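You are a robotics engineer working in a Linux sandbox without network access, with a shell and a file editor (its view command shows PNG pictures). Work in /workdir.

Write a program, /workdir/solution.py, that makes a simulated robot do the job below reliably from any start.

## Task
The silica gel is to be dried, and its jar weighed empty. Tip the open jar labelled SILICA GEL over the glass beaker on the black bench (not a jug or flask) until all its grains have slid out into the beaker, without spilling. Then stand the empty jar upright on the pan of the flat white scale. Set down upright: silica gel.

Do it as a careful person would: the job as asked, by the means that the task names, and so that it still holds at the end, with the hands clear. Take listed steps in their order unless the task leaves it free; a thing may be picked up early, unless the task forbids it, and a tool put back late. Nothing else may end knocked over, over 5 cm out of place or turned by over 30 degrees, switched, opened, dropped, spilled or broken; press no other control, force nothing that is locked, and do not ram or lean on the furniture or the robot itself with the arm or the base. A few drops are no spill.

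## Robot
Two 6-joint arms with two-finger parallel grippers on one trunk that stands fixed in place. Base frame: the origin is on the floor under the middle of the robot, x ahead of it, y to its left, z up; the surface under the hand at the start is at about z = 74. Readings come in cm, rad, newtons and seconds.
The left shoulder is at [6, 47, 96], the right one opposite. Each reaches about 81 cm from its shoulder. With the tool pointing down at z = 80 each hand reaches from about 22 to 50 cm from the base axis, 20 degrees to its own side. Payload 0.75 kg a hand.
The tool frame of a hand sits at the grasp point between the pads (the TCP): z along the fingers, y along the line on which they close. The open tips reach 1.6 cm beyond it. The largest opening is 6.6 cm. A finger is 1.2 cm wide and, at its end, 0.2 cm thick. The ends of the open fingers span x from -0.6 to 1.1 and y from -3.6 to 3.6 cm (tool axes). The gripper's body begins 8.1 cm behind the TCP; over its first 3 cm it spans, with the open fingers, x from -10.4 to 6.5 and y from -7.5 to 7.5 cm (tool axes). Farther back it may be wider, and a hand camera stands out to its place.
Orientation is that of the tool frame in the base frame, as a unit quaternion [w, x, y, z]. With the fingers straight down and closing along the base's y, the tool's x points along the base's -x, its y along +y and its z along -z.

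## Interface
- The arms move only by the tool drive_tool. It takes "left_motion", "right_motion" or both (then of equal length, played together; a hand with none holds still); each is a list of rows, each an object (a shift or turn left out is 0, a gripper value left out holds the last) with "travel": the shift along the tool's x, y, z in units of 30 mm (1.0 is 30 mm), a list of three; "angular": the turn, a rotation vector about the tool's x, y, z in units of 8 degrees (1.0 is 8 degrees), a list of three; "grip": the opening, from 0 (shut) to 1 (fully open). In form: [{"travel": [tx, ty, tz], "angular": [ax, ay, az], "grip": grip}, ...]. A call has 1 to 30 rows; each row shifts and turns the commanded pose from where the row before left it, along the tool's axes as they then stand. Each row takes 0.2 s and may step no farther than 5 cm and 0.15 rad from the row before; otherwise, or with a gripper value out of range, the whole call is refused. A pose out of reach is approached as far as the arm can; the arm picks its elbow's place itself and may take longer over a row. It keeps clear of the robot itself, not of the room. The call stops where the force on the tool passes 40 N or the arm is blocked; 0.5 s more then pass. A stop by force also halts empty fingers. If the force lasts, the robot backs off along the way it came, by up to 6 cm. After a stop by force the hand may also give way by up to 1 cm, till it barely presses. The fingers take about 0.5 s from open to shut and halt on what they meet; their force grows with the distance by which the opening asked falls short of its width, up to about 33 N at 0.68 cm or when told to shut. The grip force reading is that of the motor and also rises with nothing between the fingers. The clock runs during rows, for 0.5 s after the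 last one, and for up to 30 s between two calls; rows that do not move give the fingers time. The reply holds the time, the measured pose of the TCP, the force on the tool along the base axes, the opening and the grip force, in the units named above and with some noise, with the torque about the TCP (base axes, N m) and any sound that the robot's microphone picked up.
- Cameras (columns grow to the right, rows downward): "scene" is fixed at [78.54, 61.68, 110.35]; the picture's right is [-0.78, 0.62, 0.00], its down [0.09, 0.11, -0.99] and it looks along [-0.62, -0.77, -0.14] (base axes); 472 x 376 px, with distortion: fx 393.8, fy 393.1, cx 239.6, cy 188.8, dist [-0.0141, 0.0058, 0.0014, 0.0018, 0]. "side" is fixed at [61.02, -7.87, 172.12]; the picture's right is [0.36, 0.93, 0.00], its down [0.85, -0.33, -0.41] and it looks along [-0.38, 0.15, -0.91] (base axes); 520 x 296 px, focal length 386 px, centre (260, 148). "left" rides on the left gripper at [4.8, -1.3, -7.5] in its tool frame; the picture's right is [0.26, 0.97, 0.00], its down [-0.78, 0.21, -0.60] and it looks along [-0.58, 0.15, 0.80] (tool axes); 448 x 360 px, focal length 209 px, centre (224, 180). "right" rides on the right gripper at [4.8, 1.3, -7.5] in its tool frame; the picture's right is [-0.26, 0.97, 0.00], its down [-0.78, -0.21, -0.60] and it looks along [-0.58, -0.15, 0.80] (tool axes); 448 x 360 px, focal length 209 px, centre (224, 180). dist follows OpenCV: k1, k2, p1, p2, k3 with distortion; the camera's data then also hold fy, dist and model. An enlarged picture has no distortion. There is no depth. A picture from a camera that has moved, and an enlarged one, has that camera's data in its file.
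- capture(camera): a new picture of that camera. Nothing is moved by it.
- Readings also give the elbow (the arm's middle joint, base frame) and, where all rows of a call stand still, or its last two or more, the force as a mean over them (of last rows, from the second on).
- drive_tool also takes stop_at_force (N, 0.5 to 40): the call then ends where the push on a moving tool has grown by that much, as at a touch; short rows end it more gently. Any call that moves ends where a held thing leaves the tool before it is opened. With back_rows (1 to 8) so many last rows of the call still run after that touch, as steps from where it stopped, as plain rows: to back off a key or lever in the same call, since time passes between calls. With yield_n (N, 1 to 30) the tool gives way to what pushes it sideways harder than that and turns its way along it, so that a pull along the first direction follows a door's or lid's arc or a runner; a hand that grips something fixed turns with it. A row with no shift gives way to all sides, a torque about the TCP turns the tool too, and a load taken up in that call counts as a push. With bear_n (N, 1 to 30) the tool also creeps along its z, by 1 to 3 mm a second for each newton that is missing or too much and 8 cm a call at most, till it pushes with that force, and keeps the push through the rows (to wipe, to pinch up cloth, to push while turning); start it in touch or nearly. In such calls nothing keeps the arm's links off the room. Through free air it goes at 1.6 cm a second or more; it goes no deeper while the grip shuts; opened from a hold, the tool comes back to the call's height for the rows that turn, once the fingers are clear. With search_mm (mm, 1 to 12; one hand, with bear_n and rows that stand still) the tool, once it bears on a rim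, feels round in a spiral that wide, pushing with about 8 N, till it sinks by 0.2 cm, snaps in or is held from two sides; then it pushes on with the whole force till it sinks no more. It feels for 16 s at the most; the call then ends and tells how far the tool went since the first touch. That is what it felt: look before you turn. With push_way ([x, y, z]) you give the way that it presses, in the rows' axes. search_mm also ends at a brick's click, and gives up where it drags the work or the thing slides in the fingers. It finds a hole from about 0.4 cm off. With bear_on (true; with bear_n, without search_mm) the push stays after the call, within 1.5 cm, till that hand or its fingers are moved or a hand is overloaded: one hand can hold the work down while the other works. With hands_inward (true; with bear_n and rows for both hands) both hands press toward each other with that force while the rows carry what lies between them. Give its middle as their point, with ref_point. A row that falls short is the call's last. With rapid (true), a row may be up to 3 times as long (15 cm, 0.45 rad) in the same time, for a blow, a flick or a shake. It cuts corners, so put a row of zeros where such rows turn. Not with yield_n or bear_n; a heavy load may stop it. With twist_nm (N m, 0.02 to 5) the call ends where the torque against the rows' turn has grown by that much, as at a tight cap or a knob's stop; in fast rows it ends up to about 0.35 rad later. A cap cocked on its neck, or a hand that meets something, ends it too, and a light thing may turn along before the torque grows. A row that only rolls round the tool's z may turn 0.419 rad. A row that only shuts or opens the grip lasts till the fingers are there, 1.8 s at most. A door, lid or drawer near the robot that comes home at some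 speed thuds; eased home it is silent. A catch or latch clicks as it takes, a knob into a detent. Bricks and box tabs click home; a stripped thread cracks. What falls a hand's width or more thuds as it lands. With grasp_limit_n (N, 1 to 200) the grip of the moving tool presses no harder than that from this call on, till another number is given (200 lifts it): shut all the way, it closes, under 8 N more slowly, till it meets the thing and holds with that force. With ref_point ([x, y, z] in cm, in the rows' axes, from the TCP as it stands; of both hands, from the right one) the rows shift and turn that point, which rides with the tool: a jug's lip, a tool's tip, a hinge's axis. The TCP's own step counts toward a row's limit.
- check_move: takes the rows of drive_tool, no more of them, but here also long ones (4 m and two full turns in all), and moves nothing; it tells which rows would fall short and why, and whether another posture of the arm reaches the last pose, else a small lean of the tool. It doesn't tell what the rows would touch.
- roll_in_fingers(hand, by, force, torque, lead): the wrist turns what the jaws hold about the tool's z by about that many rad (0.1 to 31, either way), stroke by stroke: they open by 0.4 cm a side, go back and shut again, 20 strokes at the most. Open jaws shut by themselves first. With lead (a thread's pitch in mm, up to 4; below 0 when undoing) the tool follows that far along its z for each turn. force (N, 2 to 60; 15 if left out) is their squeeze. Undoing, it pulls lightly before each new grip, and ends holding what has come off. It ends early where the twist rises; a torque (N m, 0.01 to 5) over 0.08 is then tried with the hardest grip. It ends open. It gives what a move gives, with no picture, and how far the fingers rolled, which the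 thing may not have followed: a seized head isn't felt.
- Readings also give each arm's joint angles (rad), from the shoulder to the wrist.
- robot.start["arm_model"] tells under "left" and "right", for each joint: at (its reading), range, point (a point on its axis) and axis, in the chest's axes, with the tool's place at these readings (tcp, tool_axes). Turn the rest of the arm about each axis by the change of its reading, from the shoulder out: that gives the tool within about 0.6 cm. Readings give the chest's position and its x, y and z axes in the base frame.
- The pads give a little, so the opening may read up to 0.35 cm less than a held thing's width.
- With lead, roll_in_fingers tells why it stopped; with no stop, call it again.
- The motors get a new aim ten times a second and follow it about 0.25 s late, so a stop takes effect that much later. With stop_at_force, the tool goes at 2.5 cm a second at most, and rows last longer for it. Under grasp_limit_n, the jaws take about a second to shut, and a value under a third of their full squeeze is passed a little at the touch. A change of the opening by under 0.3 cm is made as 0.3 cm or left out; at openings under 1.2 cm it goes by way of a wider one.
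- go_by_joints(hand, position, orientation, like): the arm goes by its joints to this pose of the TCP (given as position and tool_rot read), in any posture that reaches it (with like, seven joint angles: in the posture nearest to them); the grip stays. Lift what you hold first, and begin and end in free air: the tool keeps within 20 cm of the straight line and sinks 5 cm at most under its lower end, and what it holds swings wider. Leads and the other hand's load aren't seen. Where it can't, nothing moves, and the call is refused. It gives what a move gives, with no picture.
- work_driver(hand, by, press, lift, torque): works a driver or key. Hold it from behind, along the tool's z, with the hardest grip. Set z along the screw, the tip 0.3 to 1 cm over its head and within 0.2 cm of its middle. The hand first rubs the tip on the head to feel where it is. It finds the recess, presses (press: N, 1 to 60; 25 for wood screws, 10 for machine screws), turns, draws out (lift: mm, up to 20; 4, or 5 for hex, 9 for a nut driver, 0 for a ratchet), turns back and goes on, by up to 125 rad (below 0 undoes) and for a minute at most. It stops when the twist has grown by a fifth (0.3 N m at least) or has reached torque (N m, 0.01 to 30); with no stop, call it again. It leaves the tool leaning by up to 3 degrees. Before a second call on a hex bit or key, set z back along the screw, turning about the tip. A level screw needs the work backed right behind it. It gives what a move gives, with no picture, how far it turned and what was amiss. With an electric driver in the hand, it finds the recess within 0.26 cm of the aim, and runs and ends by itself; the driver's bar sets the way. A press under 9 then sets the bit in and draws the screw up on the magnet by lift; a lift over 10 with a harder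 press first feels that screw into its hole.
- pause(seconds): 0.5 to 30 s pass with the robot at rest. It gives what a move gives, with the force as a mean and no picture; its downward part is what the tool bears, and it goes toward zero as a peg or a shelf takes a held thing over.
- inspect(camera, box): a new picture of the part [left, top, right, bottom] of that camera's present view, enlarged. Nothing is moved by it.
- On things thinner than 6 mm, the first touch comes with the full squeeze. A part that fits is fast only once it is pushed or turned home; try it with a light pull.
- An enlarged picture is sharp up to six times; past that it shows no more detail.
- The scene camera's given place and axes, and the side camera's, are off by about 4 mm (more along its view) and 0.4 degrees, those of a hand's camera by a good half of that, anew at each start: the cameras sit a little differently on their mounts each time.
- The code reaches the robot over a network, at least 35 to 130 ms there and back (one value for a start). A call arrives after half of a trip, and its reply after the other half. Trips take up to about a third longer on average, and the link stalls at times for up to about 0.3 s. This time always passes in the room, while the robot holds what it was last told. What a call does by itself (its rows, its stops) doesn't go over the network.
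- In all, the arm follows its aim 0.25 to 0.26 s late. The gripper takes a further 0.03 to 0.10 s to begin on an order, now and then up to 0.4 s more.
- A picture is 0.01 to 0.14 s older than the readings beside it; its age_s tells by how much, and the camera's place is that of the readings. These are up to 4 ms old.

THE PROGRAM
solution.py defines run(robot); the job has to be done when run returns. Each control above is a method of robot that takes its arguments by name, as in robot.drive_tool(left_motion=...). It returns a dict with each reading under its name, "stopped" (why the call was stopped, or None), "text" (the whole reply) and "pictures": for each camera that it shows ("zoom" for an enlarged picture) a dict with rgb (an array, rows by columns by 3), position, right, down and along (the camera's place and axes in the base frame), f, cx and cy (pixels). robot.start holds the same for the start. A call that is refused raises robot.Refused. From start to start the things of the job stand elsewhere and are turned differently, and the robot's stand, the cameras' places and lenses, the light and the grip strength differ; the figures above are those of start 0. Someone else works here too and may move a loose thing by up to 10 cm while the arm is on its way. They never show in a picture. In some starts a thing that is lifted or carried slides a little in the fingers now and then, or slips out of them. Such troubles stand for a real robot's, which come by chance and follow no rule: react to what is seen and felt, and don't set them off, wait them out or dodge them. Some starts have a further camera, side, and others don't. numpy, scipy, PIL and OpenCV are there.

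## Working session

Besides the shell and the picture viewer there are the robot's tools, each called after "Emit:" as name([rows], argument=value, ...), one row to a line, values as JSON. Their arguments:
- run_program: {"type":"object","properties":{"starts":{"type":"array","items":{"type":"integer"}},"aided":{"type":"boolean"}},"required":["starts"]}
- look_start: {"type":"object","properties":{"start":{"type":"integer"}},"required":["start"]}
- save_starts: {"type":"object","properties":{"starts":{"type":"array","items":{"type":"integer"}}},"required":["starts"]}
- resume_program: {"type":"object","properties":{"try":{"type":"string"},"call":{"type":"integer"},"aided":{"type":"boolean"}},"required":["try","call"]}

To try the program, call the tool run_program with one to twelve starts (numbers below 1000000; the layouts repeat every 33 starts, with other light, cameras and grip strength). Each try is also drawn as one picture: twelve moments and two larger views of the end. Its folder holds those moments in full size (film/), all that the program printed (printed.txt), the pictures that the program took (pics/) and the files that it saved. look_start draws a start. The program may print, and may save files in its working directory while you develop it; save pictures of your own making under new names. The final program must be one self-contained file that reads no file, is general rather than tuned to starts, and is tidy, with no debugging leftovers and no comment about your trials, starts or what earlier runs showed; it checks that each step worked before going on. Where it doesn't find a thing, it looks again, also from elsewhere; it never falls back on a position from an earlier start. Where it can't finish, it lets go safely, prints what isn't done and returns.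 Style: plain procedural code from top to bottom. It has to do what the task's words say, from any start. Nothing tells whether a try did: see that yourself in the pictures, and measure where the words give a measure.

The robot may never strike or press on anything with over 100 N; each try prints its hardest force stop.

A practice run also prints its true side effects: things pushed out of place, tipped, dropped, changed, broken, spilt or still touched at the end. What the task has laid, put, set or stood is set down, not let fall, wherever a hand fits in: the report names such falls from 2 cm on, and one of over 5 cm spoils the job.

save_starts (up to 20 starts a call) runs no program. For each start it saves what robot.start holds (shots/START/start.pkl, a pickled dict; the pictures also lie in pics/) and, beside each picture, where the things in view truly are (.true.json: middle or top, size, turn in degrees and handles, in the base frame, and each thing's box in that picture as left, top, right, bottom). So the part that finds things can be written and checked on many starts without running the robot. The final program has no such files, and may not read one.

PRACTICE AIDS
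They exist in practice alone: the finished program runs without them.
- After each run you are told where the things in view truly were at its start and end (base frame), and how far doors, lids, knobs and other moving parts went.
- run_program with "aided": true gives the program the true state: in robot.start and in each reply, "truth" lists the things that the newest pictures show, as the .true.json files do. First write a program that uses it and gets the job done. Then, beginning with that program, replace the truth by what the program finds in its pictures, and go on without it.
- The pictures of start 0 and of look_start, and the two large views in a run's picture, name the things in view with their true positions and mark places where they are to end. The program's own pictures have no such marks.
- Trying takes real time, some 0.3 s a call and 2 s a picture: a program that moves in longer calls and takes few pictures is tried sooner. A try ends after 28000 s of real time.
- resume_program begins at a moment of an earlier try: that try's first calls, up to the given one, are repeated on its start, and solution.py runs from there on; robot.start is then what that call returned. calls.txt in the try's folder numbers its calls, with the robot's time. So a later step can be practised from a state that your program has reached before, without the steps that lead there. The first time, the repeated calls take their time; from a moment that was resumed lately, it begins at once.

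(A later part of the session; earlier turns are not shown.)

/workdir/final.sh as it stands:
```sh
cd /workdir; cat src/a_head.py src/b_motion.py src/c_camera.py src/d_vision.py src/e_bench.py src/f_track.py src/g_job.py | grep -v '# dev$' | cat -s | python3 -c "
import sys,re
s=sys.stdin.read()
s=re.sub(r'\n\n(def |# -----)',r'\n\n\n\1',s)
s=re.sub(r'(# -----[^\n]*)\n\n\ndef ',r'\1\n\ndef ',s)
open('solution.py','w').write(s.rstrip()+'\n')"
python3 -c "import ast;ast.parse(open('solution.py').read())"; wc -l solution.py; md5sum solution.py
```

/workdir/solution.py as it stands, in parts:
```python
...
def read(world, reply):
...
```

```bash
cd /workdir; sh final.sh; grep -n -i -E "dev|note\(|keep\(|fake|truth|pickle|open\(" solution.py; awk 'length>130{print FILENAME": "FNR": "length}' solution.py; python3 - <<'EOF'
import ast,re
s=open('/workdir/solution.py').read(); t=ast.parse(s)
names=[n.name for n in t.body if isinstance(n,ast.FunctionDef)]
for n in t.body:
    if isinstance(n,ast.Assign):
        for x in ast.walk(n.targets[0]):
            if isinstance(x,ast.Name): names.append(x.id)
print('unused:',[n for n in names if len(re.findall(r'\b'+n+r'\b',s))<2])
for f in t.body:
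    if isinstance(f,ast.FunctionDef):
        st={x.id for x in ast.walk(f) if isinstance(x,ast.Name) and isinstance(x.ctx,ast.Store)}|{a.arg for a in f.args.args}
        ld={x.id for x in ast.walk(f) if isinstance(x,ast.Name) and isinstance(x.ctx,ast.Load)}
        if st-ld-{'_'}: print(f.name,st-ld)
EOF
sed -n '/the steps of the job/,$p' solution.py
```

```text
1210 solution.py
b3f0b1c98d2bdb906031e0837b0c0e39  solution.py
solution.py: 267: 131
solution.py: 307: 138
solution.py: 308: 141
solution.py: 502: 132
solution.py: 600: 140
solution.py: 675: 134
solution.py: 1034: 134
unused: ['run']
# ---------------------------------------------------------------- the steps of the job

def view_from(world, arm, place, height, back, pitch, roll):
    """Take a hand to where its camera looks down on a place."""
    toward = unit((above(place, 0) - SHOULDER[arm["hand"]]) * [1, 1, 0])
    for more in (0, 5, 10, 15):
        joints = posture(arm, above(place, height) - (back + more) * toward, pitch, roll)
        if joints is not None:
            return swing(world, arm, joints)
    return False


def survey(world):
    """Find jar, beaker and scale, from further places if one of them doesn't show."""
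    cameras = world["cameras"]
    for turn in range(1 + len(PATCHES)):
        for arm in world["arms"].values():
            park(world, arm)
        if turn:
            arm = world["arms"]["right" if PATCHES[turn - 1][1] < 0 else "left"]
            view_from(world, arm, PATCHES[turn - 1], 36, 16, rad(22), SIDE[arm["hand"]] * rad(160))
        if locate(world, "jar", cameras) and locate(world, "beaker", cameras) and map_bench(world, cameras):
            return True
    return False


def follow(world, arm, way, points):
    """Glide through those of these points of a way that are in reach."""
    return glide(world, arm, [on_the_way(arm, way, *point) for point in points], 1.2)


def still_held(world, arm):
    """Whether the jar is in the fingers. If it isn't, the hand gets clear of it."""
    if world["holder"] and arm["gap"] < 3.5:
        print("The jar has slipped out of the fingers.")
        loosen(world, "jar", expected(world, "held")[0][:2])
        world["holder"] = None
        rise(world, arm)
        set_grip(world, arm, 1)
    return world["holder"] is not None


def held_well(world, arm):
    """Measure how the jar sits in the hand. Tells whether the fingers are on its straight part, near its widest."""
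    if not still_held(world, arm) or not measure_hold(world):
        return False
    ring, axis, _ = in_hand(world)
    return arm["gap"] > 5.2 and 1.9 < ring @ axis < 6.0 and np.linalg.norm(ring - (ring @ axis) * axis) < 2.0


def reach_in(world, arm, way):
    """Bring the open fingers round the jar. Backs out if it or the beaker has moved, or the hand meets something."""
    planned = way["place"]
    if not swing(world, arm, on_the_way(arm, way, *WAY_IN[0])):
        return False
    for k in range(1, len(WAY_IN)):
        joints = on_the_way(arm, way, *WAY_IN[k])
        fine = joints is not None and settle(world, arm, joints, 1.5 if k < 3 else 0.8) < 0.8
        if fine and k < 3:
            fine = (observe(world, "jar", world["cameras"]) > 0 and np.linalg.norm(place_of(world, "jar") - planned) < MOVED
                    and beaker_stays(world, others(world, arm), "pick"))
        if not fine:
            follow(world, arm, way, WAY_IN[k - 1::-1])
            return False
        way["place"] = place_of(world, "jar")
    return True


def pick(world, arm):
    """Grip the jar from the side and lift it. Tells whether it is held well; one that sits badly is put back."""
    cameras = world["cameras"]
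    for other in world["arms"].values():
        if other is not arm:
            park(world, other)
    # Close views from two postures show how the joints are off, before the hand goes near anything.
    if not arm["practised"]:
        view_from(world, arm, place_of(world, "beaker"), 25, 7, rad(22), SIDE[arm["hand"]] * rad(160))
        observe(world, "jar", cameras)
        observe(world, "beaker", cameras)
        arm["practised"] = True
    view_from(world, arm, place_of(world, "jar"), 21, 11, rad(55), 0)
    if not (locate(world, "jar", cameras) and beaker_stays(world, cameras, "pick")):
        return False
    way = choose_grip(world, place_of(world, "jar"))
    if way is None or way["arm"] is not arm or not reach_in(world, arm, way):
        return False
    set_grip(world, arm, 0)
    if not 5.2 < arm["gap"] < 6.25:
        set_grip(world, arm, 1)
        follow(world, arm, way, WAY_IN[-2::-1])
        return False
    place, axes = pose(arm)
    ring, axis = (expected(world, "jar")[0] - place) @ axes, UP @ axes
    world["holder"], world["way back"] = arm, way
    world["found"].discard("jar")
    loosen(world, "held", [ring[0], 0, ring[2], np.arctan2(-axis[2], -axis[0]), 0])
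    lifted = follow(world, arm, way, [(0, 3), (0, 9), WAY_IN[0]])
    if held_well(world, arm) and lifted:
        return True
    if world["holder"]:
        print("The jar sits badly in the fingers and is put back.")
        set_down(world, arm, best_way(world, arm, way["place"], in_hand(world)[2], foot_in_hand(world), placing=True) or way)
    return False


def tip_to(world, arm, tilt, turn, lift=0.0):
    """Turn the jar about its lip to this tilt, or as near to it as the wrist goes. Tells whether it got there."""
    ring, axis, _ = in_hand(world)
    parts = np.linspace(0, 1, 21)
    first = np.clip((arm["joints"][5] + arm["offset"][5]) / full_roll(arm), 0, 1)
    last = np.interp(tilt, np.maximum.accumulate([pour_posture(world, arm, ring, axis, part)[1] for part in parts]), parts)
    path = [pour_posture(world, arm, ring, axis, part, lift)[0] for part in np.linspace(first, last, 4 + int(10 * abs(last - first)))]
    through = glide(world, arm, path, 1.2, turn)
    return still_held(world, arm) and through


def hover(world, arm):
    """Hold the jar upright, high over the beaker. Gives that posture, or None."""
    for _ in range(3):
        joints = pour_posture(world, arm, *in_hand(world)[:2], 0, 2.5)[0]
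        if joints is None or not pour_ease(world, arm, *in_hand(world)[:2]):
            return None
        arrived = swing(world, arm, joints)
        if not held_well(world, arm):
            return None
        if arrived and beaker_stays(world, world["cameras"], "hover"):
            return joints
        glide(world, arm, [joints - [0.25, 0.12, 0, 0, 0, 0]])
        if not (held_well(world, arm) and locate(world, "beaker", world["cameras"])):
            return None
    return None


def pour(world, arm):
    """Tip the jar over the beaker. Tells whether it was held steeply enough for all grains to slide out."""
    # No grain leaves a jar that is about level, so the aim is checked there.
    for tilt, turn in ((92, 0.1), (110, 0.035)):
        if not (tip_to(world, arm, rad(tilt), turn) and held_well(world, arm) and beaker_stays(world, world["cameras"], "pour")
                and pour_ease(world, arm, *in_hand(world)[:2])):
            return False
    if not tip_to(world, arm, rad(130), 0.035):
        return False
    measure_hold(world)
    if not tip_to(world, arm, np.pi, 0.035):
        return False
    steepest = np.arccos(expected(world, "held")[1][2])
    for tilt in (steepest - rad(6), np.pi) * 2:
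        if not tip_to(world, arm, tilt, 0.1):
            return False
    read(world, world["robot"].pause(seconds=1.5))
    return steepest > rad(145)


def grains_show(world, arm):
    """Whether the hand's camera sees grains at the foot of the upright jar."""
    foot, axis, aside = foot_place(world), expected(world, "held")[1], pose(arm)[1][:, 1]
    first = look(world, arm["hand"], foot + 0.7 * axis, 4.0, axis)
    if first is None:
        return False
    glide(world, arm, [arm["joints"] - [0.12, 0, 0, 0, 0, 0]])
    second = zoom(world, arm["hand"], first["box"], foot)
    return grain_area([first, second], foot, axis, aside) > 0.5


def empty_jar(world, arm):
    """Pour until no grains show in the jar, as long as grip and reach allow. The jar ends upright."""
    for _ in range(4):
        upright = hover(world, arm)
        if upright is None:
            return
        tipped = pour(world, arm)
        world["pours"] += tipped
        for _ in range(3):
            if not still_held(world, arm) or tip_to(world, arm, 0.0, 0.12, 2.5) and glide(world, arm, [upright], 1.2, 0.12):
                break
        sits_well = held_well(world, arm)
        world["empty"] = tipped and world["holder"] is not None and not grains_show(world, arm)
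        if world["empty"] or world["pours"] >= MOST_POURS or not sits_well:
            return


def let_go(world, arm, way):
    """Open the fingers round the standing jar and leave by the way in."""
    place, axes = pose(arm)
    way = dict(way, place=place + axes @ way["foot"])
    loosen(world, "jar", foot_place(world)[:2])
    follow(world, arm, way, [(0, -0.1)])
    set_grip(world, arm, 1)
    world["holder"] = None
    world["found"].add("jar")
    follow(world, arm, way, WAY_IN[-2::-1])


def set_down(world, arm, way):
    """Lower the jar till it stands, and let go. Where that can't be done, it is lifted again."""
    floor, measured, stops = way["place"][2], False, 0
    for step, up in enumerate(np.arange(min(9.0, foot_place(world)[2] - floor + 1.5), -3.1, -0.75)):
        way = dict(way, pitch=in_hand(world)[2], foot=foot_in_hand(world))
        joints, last = on_the_way(arm, way, 0, up), on_the_way(arm, way, 0, 0)
        if joints is None and measured and foot_place(world)[2] < floor + 0.5:
            let_go(world, arm, way)
            return
        if joints is None or last is None or hand_clearance(world, arm, last) < 0.2:
            break
        through = glide(world, arm, [joints], 0.5 if step else 1.2, learn=up > 6.5)
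        if not still_held(world, arm):
            return
        # The soft arm stays behind its command once the jar bears on something.
        short, stops = (pose(arm)[0] - pose(arm, joints)[0])[2], stops + (not through)
        touches = short > 0.7 or not through
        bears = (short > 1.8 or (short > 1.0 and arm["upthrust"] > 20)) if through else stops > 1
        if (touches or step % 4 == 0) and foot_place(world)[2] > floor + 0.9:
            measured = measure_hold(world)
        height = foot_place(world)[2] - floor
        if (touches and height < 0.9) or (bears and (height < 2.7 or not measured)):
            let_go(world, arm, way)
            return
        if bears:
            break
    follow(world, arm, way, [(0, 9), WAY_IN[0]])


def put_away(world, arm):
    """Stand the emptied jar on the pan; where it isn't empty or this grip won't do, stand it on the bench."""
    for attempt in range(5):
        safe_height = BENCH + (13 if held_well(world, arm) else 17)
        for _ in range(2):
            if still_held(world, arm) and foot_place(world)[2] < safe_height:
                rise(world, arm)
        if not still_held(world, arm):
            return
        way = way_to_pan(world, arm, in_hand(world)[2], foot_in_hand(world)) if world["empty"] and attempt < 4 else None
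        way = way or way_to_bench(world, arm)
        if way is None:
            return
        scale, pan = world["scale"], pan_middle(world)
        arrived = swing(world, arm, on_the_way(arm, way, *WAY_IN[0]))
        if not still_held(world, arm):
            return
        locate_scale(world, others(world, arm))
        if arrived and beaker_stays(world, others(world, arm), "put away") and np.linalg.norm(pan_middle(world) - pan) < 2.0:
            world["scale"] = scale
            set_down(world, arm, way)


def on_pan(world):
    return np.linalg.norm(place_of(world, "jar")[:2] - pan_middle(world)) < 3.6


def do_job(world):
    """Work in rounds, each of which starts from what is seen. Gives what stood in the way, or None when done."""
    doubt = None
    for _ in range(MOST_ROUNDS):
        if world["holder"] is None:
            if not survey(world):
                return "jar, beaker and scale were not all found"
            if world["empty"] and on_pan(world):
                return doubt
            grip = choose_grip(world, place_of(world, "jar"))
            if grip is None:
                return "no hand gets at the jar"
            if not world["empty"] and not any(ease_after_grip(world, arm, GRIP_PITCHES[0]) for arm in world["arms"].values()):
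                return "no hand can pour over the beaker"
            if pick(world, grip["arm"]) and not world["empty"]:
                empty_jar(world, grip["arm"])
        if not world["empty"] and world["pours"] >= MOST_POURS:
            world["empty"], doubt = True, "something still shows in the jar, though it was fully tipped %d times" % MOST_POURS
        if world["holder"]:
            put_away(world, world["holder"])
    return "the jar was handled too often"


def run(robot):
    world = make_world(robot)
    try:
        obstacle = do_job(world)
    except robot.Refused as why:
        obstacle = "a call was refused (%s)" % why
    arm = world["holder"]
    if arm:
        way = way_to_bench(world, arm) or world["way back"]
        swing(world, arm, on_the_way(arm, way, *WAY_IN[0]))
        set_down(world, arm, way)
    if obstacle is None:
        print("Done: the gel is poured and the jar stands on the scale.")
    else:
        print("Not done, as %s. The gel is %spoured; the jar is %son the scale."
              % (obstacle, "" if world["pours"] else "not ", "" if world["empty"] and on_pan(world) else "not "))
```

```bash
cd /workdir; awk 'length>124{print FNR": "$0}' solution.py
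```

```text
267:         (read_place, read_axes), (true_place, true_axes) = forward(name, shot["joints"]), pose(world["arms"][name], shot["joints"])
307:             parts += [place + (CUBE * [x1 - x0, 2 * w, z1 - z0] + [x0 + x1, 0, z0 + z1]) / 2 @ axes.T for x0, x1, w, z0, z1 in HAND_BOXES]
308:             parts += [np.vstack([end + 3.2 * CUBE, arm["elbow"] + 3.2 * CUBE]) for end in (place - HAND_LENGTH * axes[:, 2], SHOULDER[hand])]
312:                                 in ((-0.3, JAR_RADIUS), (RING_HEIGHT - 0.8, JAR_RADIUS), (JAR_HEIGHT + 0.3, MOUTH_RADIUS))]))
430:         fit = least_squares(lambda x: np.r_[misfit(x) * 30 / np.sqrt(len(rows)), x[3:] / 0.12, (x[:3] - middle) / (0.45 * reach)],
449:     return (sample(field[0], pixels) * (dy * dy - dx * dx) - sample(field[1], pixels) * 2 * dx * dy) / (dx * dx + dy * dy + 1e-9)
454:     return along_edges(shot, field, points).mean(-1) / (0.35 + 0.65 * sample(shot["unhidden"], project(shot, points)).mean(-1))
499:     first, second = (np.dstack(np.gradient(blurred(sample(np.log(shot["rgb"].astype(np.float32).mean(2) + 25), pixels), 1.5)))
501:     first, second = (slope / np.maximum(1, np.linalg.norm(slope, axis=2, keepdims=True) / 0.015) for slope in (first, second))
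502:     first = (first * sample(cv2.erode(inside, np.ones((15, 15)), borderValue=0), pixels)[..., None])[margin:-margin, margin:-margin]
599:     room = map_coordinates(world["room"], [(x - MAP[0][0, 0]) / MAP_STEP, (y - MAP[1][0, 0]) / MAP_STEP], order=1, mode="nearest")
600:     blocks = [(x - PLATFORM_EDGE, PLATFORM_TOP - BENCH), (from_scale(x, y, *world["scale"])[0] - 1.0, SCALE_HEIGHT), (room, CLUTTER_HEIGHT),
602:     return min(height.min(), *(np.hypot(np.maximum(beside, 0), np.maximum(height - top, 0)).min() for beside, top in blocks))
674:         away, lean, rough = max(0.45, 0.12 + 0.012 * far), 0.07 if far < 14 else 0.045, 1 + 8 * max(0.0, 0.88 - sighting["fit"])
675:     return np.r_[(unit(middle) * far - seen) / aside, (np.linalg.norm(middle) - far) / away, (axis - sighting["axis"]) / lean] / rough
1024:         set_down(world, arm, best_way(world, arm, way["place"], in_hand(world)[2], foot_in_hand(world), placing=True) or way)
1034:     path = [pour_posture(world, arm, ring, axis, part, lift)[0] for part in np.linspace(first, last, 4 + int(10 * abs(last - first)))]
1060:         if not (tip_to(world, arm, rad(tilt), turn) and held_well(world, arm) and beaker_stays(world, world["cameras"], "pour")
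1163:         if arrived and beaker_stays(world, others(world, arm), "put away") and np.linalg.norm(pan_middle(world) - pan) < 2.0:
1184:             if not world["empty"] and not any(ease_after_grip(world, arm, GRIP_PITCHES[0]) for arm in world["arms"].values()):
1189:             world["empty"], doubt = True, "something still shows in the jar, though it was fully tipped %d times" % MOST_POURS
```

```bash
cd /workdir && ls && cat final.sh && cat ed.py && awk 'length>124 {print FILENAME": "FNR": "length}' src/*.py
```

```text
anchor.py
base.py
build.sh
cal.pkl
core.py
dl.py
ed.py
endshow.py
ev.pkl
evplan.py
evring.py
evshow.py
exp1.py
exp2.py
final.sh
fitcal.py
kin.py
lg.sh
lib.py
lsstarts.py
mont.py
pairs.pkl
pics
runs
sfm.pkl
sfm.py
shots
solution.py
src
src_v14
src_v23
start0
t.py
t2.py
t3.py
t4.py
t5.py
t6.py
t7.py
v
cd /workdir; cat src/a_head.py src/b_motion.py src/c_camera.py src/d_vision.py src/e_bench.py src/f_track.py src/g_job.py | grep -v '# dev$' | cat -s | python3 -c "
import sys,re
s=sys.stdin.read()
s=re.sub(r'\n\n(def |# -----)',r'\n\n\n\1',s)
s=re.sub(r'(# -----[^\n]*)\n\n\ndef ',r'\1\n\ndef ',s)
open('solution.py','w').write(s.rstrip()+'\n')"
python3 -c "import ast;ast.parse(open('solution.py').read())"; wc -l solution.py; md5sum solution.py
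def sub(path, old, new):
    s=open(path).read(); assert s.count(old)==1,(path,old,s.count(old)); open(path,'w').write(s.replace(old,new))
def between(path, a, b, new):
    s=open(path).read(); i=s.index(a); j=s.index(b,i) if b else len(s); open(path,'w').write(s[:i]+new+s[j:])
src/b_motion.py: 11: 193
src/c_camera.py: 15: 131
src/c_camera.py: 55: 138
src/c_camera.py: 56: 141
src/c_camera.py: 60: 125
src/d_vision.py: 95: 130
src/d_vision.py: 114: 129
src/d_vision.py: 119: 127
src/d_vision.py: 164: 126
src/d_vision.py: 166: 126
src/d_vision.py: 167: 132
src/dev_note.py: 12: 138
src/dev_note.py: 22: 236
src/dev_note.py: 39: 129
src/e_bench.py: 93: 130
src/e_bench.py: 94: 140
src/e_bench.py: 96: 125
src/f_track.py: 68: 128
src/f_track.py: 69: 134
src/f_track.py: 114: 125
src/f_track.py: 131: 147
src/f_track.py: 135: 151
src/g_job.py: 188: 159
src/g_job.py: 217: 161
src/g_job.py: 238: 125
src/g_job.py: 248: 134
src/g_job.py: 251: 219
src/g_job.py: 278: 127
src/g_job.py: 304: 147
src/g_job.py: 358: 216
src/g_job.py: 390: 125
src/g_job.py: 411: 126
src/g_job.py: 416: 126
src/g_job.py: 434: 348
```

```bash
cd /workdir && sed -n 1,420p solution.py
```

```text
"""Pour the silica gel from its jar into the beaker, then stand the jar on the scale.

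Lengths are in cm and angles in rad, in the base frame unless a name says otherwise.
"""
import cv2
import numpy as np
from scipy.ndimage import distance_transform_edt, map_coordinates
from scipy.optimize import least_squares
from scipy.spatial.transform import Rotation
from scipy.special import ndtr

rad = np.radians
UP = np.array([0.0, 0.0, 1.0])
ZERO = np.zeros(3)

# The things. The jar is known by the blue ring on its neck, the beaker by its rim.
BENCH = 74.0
JAR_RADIUS, JAR_HEIGHT, MOUTH_RADIUS = 3.0, 9.3, 2.25
RING_RADIUS, RING_HEIGHT = 2.39, 7.7
RIM_RADIUS, RIM_HEIGHT = 3.45, 9.5
SCALE_LENGTH, SCALE_WIDTH, SCALE_HEIGHT, PAN_SHIFT = 22.0, 17.0, 1.8, 1.8
CLUTTER_HEIGHT = 4.5
GRIP_HEIGHT = 4.4

# Where the hands can work: patches that are searched for jar and beaker, and a map of the bench.
PATCHES, PATCH_RADIUS = [(48, 11), (48, -10), (48, 32)], 16.0
SCALE_FARTHEST = 52.0
MAP_STEP = 0.5
MAP = np.mgrid[10:70:MAP_STEP, -50:50:MAP_STEP]

# The robot.
HANDS = ("left", "right")
SIDE = {"left": -1, "right": 1}
SHOULDER = {"left": np.array([6.0, 47.0, 96.0]), "right": np.array([6.0, -47.0, 96.0])}
UPPER_ARM, FOREARM, HAND_LENGTH, ELBOW_KINK = np.hypot(30, 6), 30.0, 19.97, np.arctan2(30, 6)
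TOOL_IN_WRIST = np.array([[0.0, 0, 1], [0, 1, 0], [-1, 0, 0]])
JOINT_LOW = np.array([-3.0, -1.75, 0.45, -2.95, -1.75, -3.02])
JOINT_HIGH = np.array([3.0, 1.19, 3.0, 2.95, 2.1, 3.02])
JOINT_SAG = rad([0, 1.15, 0.27, 0, 0.25, 0])
JOINT_FRICTION = rad([0.25, 0.9, 0.5, 0, 0.45, 0.5])
PLATFORM_EDGE, PLATFORM_TOP = 18.0, 83.3
# Boxes round the fingers, rail, cameras and wrist: x from, x to, half width, z from, z to (tool axes).
HAND_BOXES = [(-0.8, 1.2, 4.0, -1.5, 1.7), (-2.2, 2.2, 6.0, -8.0, -4.0), (-3.3, 2.4, 7.5, -11.2, -8.0),
              (3.5, 6.6, 2.6, -9.5, -8.0), (-11.0, -3.0, 2.5, -14.0, -8.1), (-3.5, 3.0, 3.2, -24.0, -11.0)]
HAND_POINTS = np.array([(x, y, z) for x0, x1, w, z0, z1 in HAND_BOXES for x in np.linspace(x0, x1, 3)
                        for y in np.linspace(-w, w, 5) for z in np.linspace(z0, z1, 2 + int((z1 - z0) / 4))])
CUBE = np.array([(x, y, z) for x in (-1, 1) for y in (-1, 1) for z in (-1, 1)])

# What is estimated from the pictures: joint offsets, camera errors, where jar and beaker stand, and
# how the jar sits in the hand (its ring in tool axes, its pitch and its lean toward a finger).
SLOT = {"left": slice(0, 6), "right": slice(6, 12), "left camera": slice(12, 18), "right camera": slice(18, 24),
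        "scene camera": slice(24, 30), "side camera": slice(30, 36), "jar": slice(36, 38), "beaker": slice(38, 40),
        "held": slice(40, 45)}
FIRST_SPREAD = np.r_[np.tile(rad([2.5, 2.5, 2.5, 3, 4, 3]), 2), np.tile([0.22] * 3 + [rad(0.25)] * 3, 2),
                     np.tile([0.4, 0.4, 0.7] + [rad(0.4)] * 3, 2), [3.0] * 4, [1.0, 0.1, 1.0, 0.12, 0.03]]
OFFSET_DRIFT = rad(0.3)
SURPRISE, MOVED = 25.0, 1.5

# The way in to a standing jar, as distances behind and above the place of the grip. It begins above all things.
WAY_IN = [(6.0, 16.0), (6.0, 10.0), (4.5, 6.5), (3.3, 1.5), (0.0, 0.0)]
GRIP_PITCHES = rad([26, 32, 45])
LEANS = rad([0, 3, -3, 6, -6, 10, 14])
POUR_TILT = rad(155)
MOST_ROUNDS, MOST_POURS = 24, 3


# ---------------------------------------------------------------- geometry

def unit(v):
    return v / np.linalg.norm(v)


def about(axis, angle):
    """Rotation matrix about the x, y or z axis (0, 1 or 2)."""
    i, j = (axis + 1) % 3, (axis + 2) % 3
    turn = np.eye(3)
    turn[i, i] = turn[j, j] = np.cos(angle)
    turn[j, i] = np.sin(angle)
    turn[i, j] = -np.sin(angle)
    return turn


def turned(vector):
    return Rotation.from_rotvec(vector).as_matrix()


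def circle(middle, radius, axis=UP, count=72):
    first = unit(np.cross(axis, [0.3, 0.5, 0.81]))
    angles = np.linspace(0, 2 * np.pi, count, endpoint=False)
    return middle + radius * (np.outer(np.cos(angles), first) + np.outer(np.sin(angles), np.cross(axis, first)))


def above(place, height):
    return np.array([place[0], place[1], BENCH + height])


def forward(hand, joints):
    """Place and axes of the tool at these six joint angles."""
    side = SIDE[hand]
    base = about(2, side * joints[0])
    fore = base @ about(1, joints[1] + joints[2] - np.pi / 2)
    axes = fore @ about(0, side * joints[3]) @ about(1, joints[4]) @ about(0, side * joints[5]) @ TOOL_IN_WRIST
    elbow = SHOULDER[hand] + UPPER_ARM * (base @ about(1, joints[1] - ELBOW_KINK))[:, 0]
    return elbow + FOREARM * fore[:, 0] + HAND_LENGTH * axes[:, 2], axes


def inverse(hand, place, axes, bent):
    """Joint angles for a tool pose, or None. The wrist is bent down (1), up (-1) or in the arm's plane (0)."""
    wrist = place - HAND_LENGTH * axes[:, 2] - SHOULDER[hand]
    out, far = np.hypot(wrist[0], wrist[1]), np.linalg.norm(wrist)
    if not 5 < far < UPPER_ARM + FOREARM:
        return None
    heading = np.arctan2(wrist[1], wrist[0])
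    rise = np.arctan2(wrist[2], out) + np.arccos((UPPER_ARM ** 2 + far ** 2 - FOREARM ** 2) / (2 * UPPER_ARM * far))
    slope = -np.arctan2(wrist[2] - UPPER_ARM * np.sin(rise), out - UPPER_ARM * np.cos(rise))
    rest = (about(2, heading) @ about(1, slope)).T @ axes @ TOOL_IN_WRIST.T
    twist = np.arctan2(bent * rest[1, 0], -bent * rest[2, 0]) if bent else 0.0
    rest = about(0, -twist) @ rest
    bend = np.arctan2(-rest[2, 0], rest[0, 0])
    rest = about(1, -bend) @ rest
    side, lift = SIDE[hand], ELBOW_KINK - rise
    return np.array([side * heading, lift, slope + np.pi / 2 - lift, side * twist, bend,
                     side * np.arctan2(rest[2, 1], rest[1, 1])])


def heading_to(hand, place):
    return np.arctan2(place[1] - SHOULDER[hand][1], place[0] - SHOULDER[hand][0])


def tool_axes(yaw, pitch, roll):
    """At pitch 0 the fingers lie level; at roll 0 they close level, with the hand's camera below them."""
    return about(2, yaw) @ about(1, pitch) @ about(0, roll) @ TOOL_IN_WRIST


def posture(arm, target, pitch, roll=0.0, swerve=0.0, point=ZERO):
    """Joint readings that bring a point of the tool to the target, or None if it is out of reach.

    The fingers point away from the shoulder, turned from that by swerve about the vertical.
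    """
    hand, place = arm["hand"], target
    for _ in range(5):
        axes = tool_axes(heading_to(hand, place) + swerve, pitch, roll)
        place = target - axes @ point
    joints = inverse(hand, place, axes, 0 if swerve == 0 else 1 if pitch > rad(55) else -1)
    if joints is None:
        return None
    joints = joints - arm["offset"]
    return joints if np.all((joints > JOINT_LOW) & (joints < JOINT_HIGH)) else None


def pose(arm, joints=None):
    """True pose of the tool, as far as the joints' offsets are known."""
    return forward(arm["hand"], (arm["joints"] if joints is None else joints) + arm["offset"])


# ---------------------------------------------------------------- moving

def read(world, reply):
    for hand, arm in world["arms"].items():
        joints = np.delete(reply[hand + "_joint angles"], 2)
        world["spread"][SLOT[hand], SLOT[hand]] += np.diag(OFFSET_DRIFT ** 2 * abs(joints - arm.get("joints", joints)))
        arm.update(joints=joints, gap=reply[hand + "_finger_gap"], elbow=np.array(reply[hand + "_elbow"]),
                   upthrust=reply[hand + "_force"][2])


def aim_for(arm, joints, before):
    """What to command so that the soft joints come to rest at these readings."""
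    arm["way"] = np.where(abs(joints - before) > 0.0012, np.sign(joints - before), arm["way"])
    return joints + np.where(arm["way"] > 0, arm["lag"][0], arm["lag"][1])


def learn_lag(arm, before):
    """A joint that has moved shows its lag; one that sticks shows that its lag is at least as large."""
    lag = arm["aim"] - arm["joints"]
    for j in (0, 1, 2, 4, 5):
        way, known = arm["way"][j], arm["lag"][int(arm["way"][j] < 0)]
        if abs(lag[j]) < 0.08 and ((arm["joints"][j] - before[j]) * way > 0.004 or (lag[j] - known[j]) * way > 0):
            known[j] = lag[j]


def even_steps(hand, first, last, count):
    """Shift and turn, in tool axes, of each of so many even steps of the joints from one posture to another."""
    poses = [forward(hand, joints) for joints in np.linspace(first, last, count + 1)]
    return [(axes.T @ (end - place), Rotation.from_matrix(axes.T @ end_axes).as_rotvec())
            for (place, axes), (end, end_axes) in zip(poses, poses[1:])]


def glide(world, arm, path, step=1.5, turn=0.08, learn=True):
    """Drive in short rows through the postures of a list that aren't None. Tells whether the arm got through."""
    hand, rows = arm["hand"], []
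    before = last = arm["joints"]
    for joints in (joints for joints in path if joints is not None):
        aim, last = aim_for(arm, joints, last), joints
        pace = np.linalg.norm(even_steps(hand, arm["aim"], aim, 8), axis=2) / [step, turn]
        count = 1 + int(max(8 * pace.max(), abs(aim - arm["aim"]).max() / 0.14))
        rows += [{"travel": (shift / 3).tolist(), "angular": (spin / rad(8)).tolist()}
                 for shift, spin in even_steps(hand, arm["aim"], aim, count)]
        arm["aim"] = aim
    for first in range(0, len(rows), 30):
        reply = world["robot"].drive_tool(**{hand + "_motion": rows[first:first + 30]})
        read(world, reply)
        if reply["stopped"]:
            arm["aim"] = arm["joints"]
            return False
    if learn:
        learn_lag(arm, before)
    return True


def settle(world, arm, joints, step=1.0):
    """Glide to a posture and make up once for what is missing. Gives the distance that remains."""
    for _ in range(2):
        through = glide(world, arm, [joints], step)
        miss = np.linalg.norm(pose(arm)[0] - pose(arm, joints)[0])
        if miss < 0.15 or miss > 1.2 or not through:
            break
    return miss


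def swing(world, arm, joints):
    """Go to a posture by the joints, through free air. Tells whether the arm got there."""
    if joints is None:
        return False
    before = arm["joints"]
    aim = aim_for(arm, joints, before)
    place, axes = forward(arm["hand"], aim)
    try:
        reply = world["robot"].go_by_joints(hand=arm["hand"], position=place.tolist(), like=np.insert(aim, 2, 0).tolist(),
                                            orientation=np.roll(Rotation.from_matrix(axes).as_quat(), 1).tolist())
    except world["robot"].Refused:
        return glide(world, arm, [joints], 2.5, 0.12)
    read(world, reply)
    arm["aim"] = arm["joints"] if reply["stopped"] else aim
    learn_lag(arm, before)
    return not reply["stopped"]


def rise(world, arm):
    """Lift the hand by some centimetres, from the shoulder."""
    glide(world, arm, [arm["joints"] - [0, 0.15, 0, 0, 0, 0]])


def set_grip(world, arm, opening):
    read(world, world["robot"].drive_tool(**{arm["hand"] + "_motion": [{"grip": opening}]}))


def park(world, arm):
    """Put a hand out of the way, where its camera overlooks the bench."""
    side = SIDE[arm["hand"]]
    joints = posture(arm, np.array([33.0, -34.0 * side, BENCH + 36]), rad(68), 0, side * rad(40))
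    if abs(joints - arm["joints"]).max() > 0.2:
        swing(world, arm, joints)


# ---------------------------------------------------------------- cameras

def camera_axes(picture):
    return np.array([picture["right"], picture["down"], picture["along"]], float).T


def placed(world, shot):
    """The shot with its camera where it truly is, as far as the errors of mount and joints are known."""
    name = shot["camera"]
    error = world["state"][SLOT[name + " camera"]]
    place, axes = shot["read place"] + shot["read axes"] @ error[:3], shot["read axes"] @ turned(error[3:])
    if name in HANDS:
        (read_place, read_axes), (true_place, true_axes) = forward(name, shot["joints"]), pose(world["arms"][name], shot["joints"])
        turn = true_axes @ read_axes.T
        place, axes = true_place + turn @ (place - read_place), turn @ axes
    return dict(shot, place=place, axes=axes)


def as_shot(world, name, picture):
    shot = {key: picture[key] for key in ("rgb", "f", "cx", "cy")}
    shot.update({"camera": name, "read place": np.array(picture["position"], float), "read axes": camera_axes(picture),
                 "joints": world["arms"][name]["joints"] if name in HANDS else None})
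    return placed(world, shot)


def project(shot, points):
    local = (points - shot["place"]) @ shot["axes"]
    return local[..., :2] / np.maximum(local[..., 2:], 0.5) * shot["f"] + [shot["cx"], shot["cy"]]


def depth(shot, point):
    return (point - shot["place"]) @ shot["axes"][:, 2]


def whole_view(world, name):
    """The camera's present view, without taking a picture."""
    first = world["first shots"][name]
    if name not in HANDS:
        return placed(world, first)
    joints = world["arms"][name]["joints"]
    (first_place, first_axes), (place, axes) = forward(name, first["joints"]), forward(name, joints)
    turn = axes @ first_axes.T
    return placed(world, {**first, "joints": joints, "read axes": turn @ first["read axes"],
                          "read place": place + turn @ (first["read place"] - first_place)})


def unhidden(world, shot, point):
    """A mask of the picture: 0 where an arm or the held jar may hide things at the depth of this point, else 1."""
    parts = []
    for hand, arm in world["arms"].items():
        place, axes = pose(arm)
        if hand != shot["camera"]:
            parts += [place + (CUBE * [x1 - x0, 2 * w, z1 - z0] + [x0 + x1, 0, z0 + z1]) / 2 @ axes.T for x0, x1, w, z0, z1 in HAND_BOXES]
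            parts += [np.vstack([end + 3.2 * CUBE, arm["elbow"] + 3.2 * CUBE]) for end in (place - HAND_LENGTH * axes[:, 2], SHOULDER[hand])]
    if world["holder"]:
        ring, axis = expected(world, "held")
        parts.append(np.vstack([circle(ring + (height - RING_HEIGHT) * axis, radius + 0.3, axis, 24) for height, radius
                                in ((-0.3, JAR_RADIUS), (RING_HEIGHT - 0.8, JAR_RADIUS), (JAR_HEIGHT + 0.3, MOUTH_RADIUS))]))
    mask = np.ones(shot["rgb"].shape[:2], np.float32)
    for points in parts:
        if 1 < depth(shot, points).min() < depth(shot, point) + RIM_RADIUS:
            cv2.fillConvexPoly(mask, cv2.convexHull(project(shot, points).astype(np.int32)), 0)
    return mask


def zoom(world, name, box, middle):
    shot = as_shot(world, name, world["robot"].inspect(camera=name, box=box)["pictures"]["zoom"])
    return dict(shot, box=box, unhidden=unhidden(world, shot, middle))


def look(world, name, middle, radius, axis=UP, thickness=1.5):
    """An enlarged picture of a disc in the room, or None if this camera doesn't have it in view."""
    view = whole_view(world, name)
    if depth(view, middle) < 3:
        return None
    size = np.array(view["rgb"].shape[1::-1])
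    pixels = project(view, np.vstack([circle(middle + k * axis, radius, axis, 24) for k in (-thickness, thickness)]))
    low, high = np.clip(pixels.min(0), 0, size), np.clip(pixels.max(0), 0, size)
    if (high - low).min() < max(12, 3.5 * view["f"] / depth(view, middle)):
        return None
    return zoom(world, name, [int(v) for v in (*low, *high)], middle)


# ---------------------------------------------------------------- finding circles in a picture

def blurred(image, sigma):
    return cv2.GaussianBlur(image, (0, 0), max(sigma, 0.6))


def sample(image, pixels):
    return map_coordinates(image, [pixels[..., 1] - 0.5, pixels[..., 0] - 0.5], order=1)


def blueness(shot):
    """How blue each pixel is once the colour cast is taken out: 0 for grey, about 0.5 for the ring."""
    colour = blurred(shot["rgb"].astype(np.float32), 0.8) + 1
    lit = colour[(colour.min(2) > 20) & (colour.max(2) < 245)][::7]
    if len(lit) > 100:
        colour = colour / np.median(lit / lit.mean(1, keepdims=True), 0).astype(np.float32)
    return (colour[..., 2] - colour[..., 0]) / (colour[..., 2] + colour[..., 0] + 12)


def ring_in_view(shot, middle, axis):
    """Which points of the ring are not behind the jar's own glass."""
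    points = circle(middle, RING_RADIUS, axis)
    rays = shot["place"] - points
    rays /= np.linalg.norm(rays, axis=1, keepdims=True)
    way = points[:, None] + rays[:, None] * np.linspace(0.2, 6, 24)[:, None] - middle
    height = way @ axis
    out = np.linalg.norm(way - height[..., None] * axis, axis=2)
    inside = (height < JAR_HEIGHT - RING_HEIGHT) & (out < np.interp(height, [-0.85, -0.27], [JAR_RADIUS, MOUTH_RADIUS]))
    return ~inside.any(1)


def candidates(shot, middle, axis, across, along):
    """Places to try: a disc round the middle, on a few levels along the axis."""
    step = max(0.25, across / 55)
    first = unit(np.cross(axis, [0.3, 0.5, 0.81]))
    a, b = np.mgrid[-across:across + 0.01:step, -across:across + 0.01:step]
    disc = (a[..., None] * first + b[..., None] * np.cross(axis, first))[np.hypot(a, b) <= across]
    count = int(along / max(0.25, 0.035 * abs((shot["place"] - middle) @ axis)) + 0.5)
    return [middle + disc + level * axis for level in (np.linspace(-along, along, 2 * count + 1) if count else [0])]


def best_candidate(levels, score):
    scores = [score(level) for level in levels]
    k = int(np.argmax([s.max() for s in scores]))
    return levels[k][scores[k].argmax()]


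def find_ring(shot, middle, axis, across, along):
    """Middle and axis of the jar's ring near an expected place, with how well it fits (0 to 1), or None."""
    blue = blueness(shot)
    scale = shot["f"] / depth(shot, middle)
    mask = np.clip((blue - 0.06) / 0.12, 0, 1)
    line = blurred(mask, 0.12 * scale) - blurred(mask, 0.6 * scale)
    outline = circle(ZERO, RING_RADIUS, axis)[ring_in_view(shot, middle, axis)][::2]
    if len(outline) < 5:
        return None
    start = best_candidate(candidates(shot, middle, axis, across, along),
                           lambda places: sample(line, project(shot, places[:, None] + outline)).mean(1))
    fit, reach = np.r_[start, ZERO], max(across, along)
    # Where the picture is dark, a finger may hide the ring.
    grey = shot["rgb"].max(2)
    open_view = np.where(grey < 0.45 * np.percentile(grey, 95), 0.2, 1.0)
    for blur in (0.3, 0.15, 0.08):
        points = circle(fit[:3], RING_RADIUS, turned(fit[3:]) @ axis)
        if depth(shot, points).min() < 1:
            return None
        scale = shot["f"] / depth(shot, fit[:3])
        width, soft = 0.14 * shot["f"] / depth(shot, points), np.hypot(blur * scale, 1.0)
        strength = np.where(ring_in_view(shot, fit[:3], turned(fit[3:]) @ axis), 1.0, 0.25)
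        band = np.zeros(blue.shape, np.uint8)
        cv2.polylines(band, [project(shot, points).astype(np.int32)], True, 1, int((0.6 + 4 * blur) * scale) + 3)
        rows, columns = np.nonzero(band)
        skip = max(1, len(rows) // 1200)
        rows, columns = rows[::skip], columns[::skip]
        values = blue[rows, columns]
        if (values > 0.12).sum() < 20:
            return None
        seen = blurred(np.clip(1.6 * blue / np.median(values[values > 0.12]) - 0.3, 0, 1), blur * scale)[rows, columns]

        def misfit(x):
            ends = project(shot, circle(x[:3], RING_RADIUS, turned(x[3:]) @ axis))
            edge = np.roll(ends, -1, 0) - ends
            dx, dy = columns[:, None] + 0.5 - ends[:, 0], rows[:, None] + 0.5 - ends[:, 1]
```

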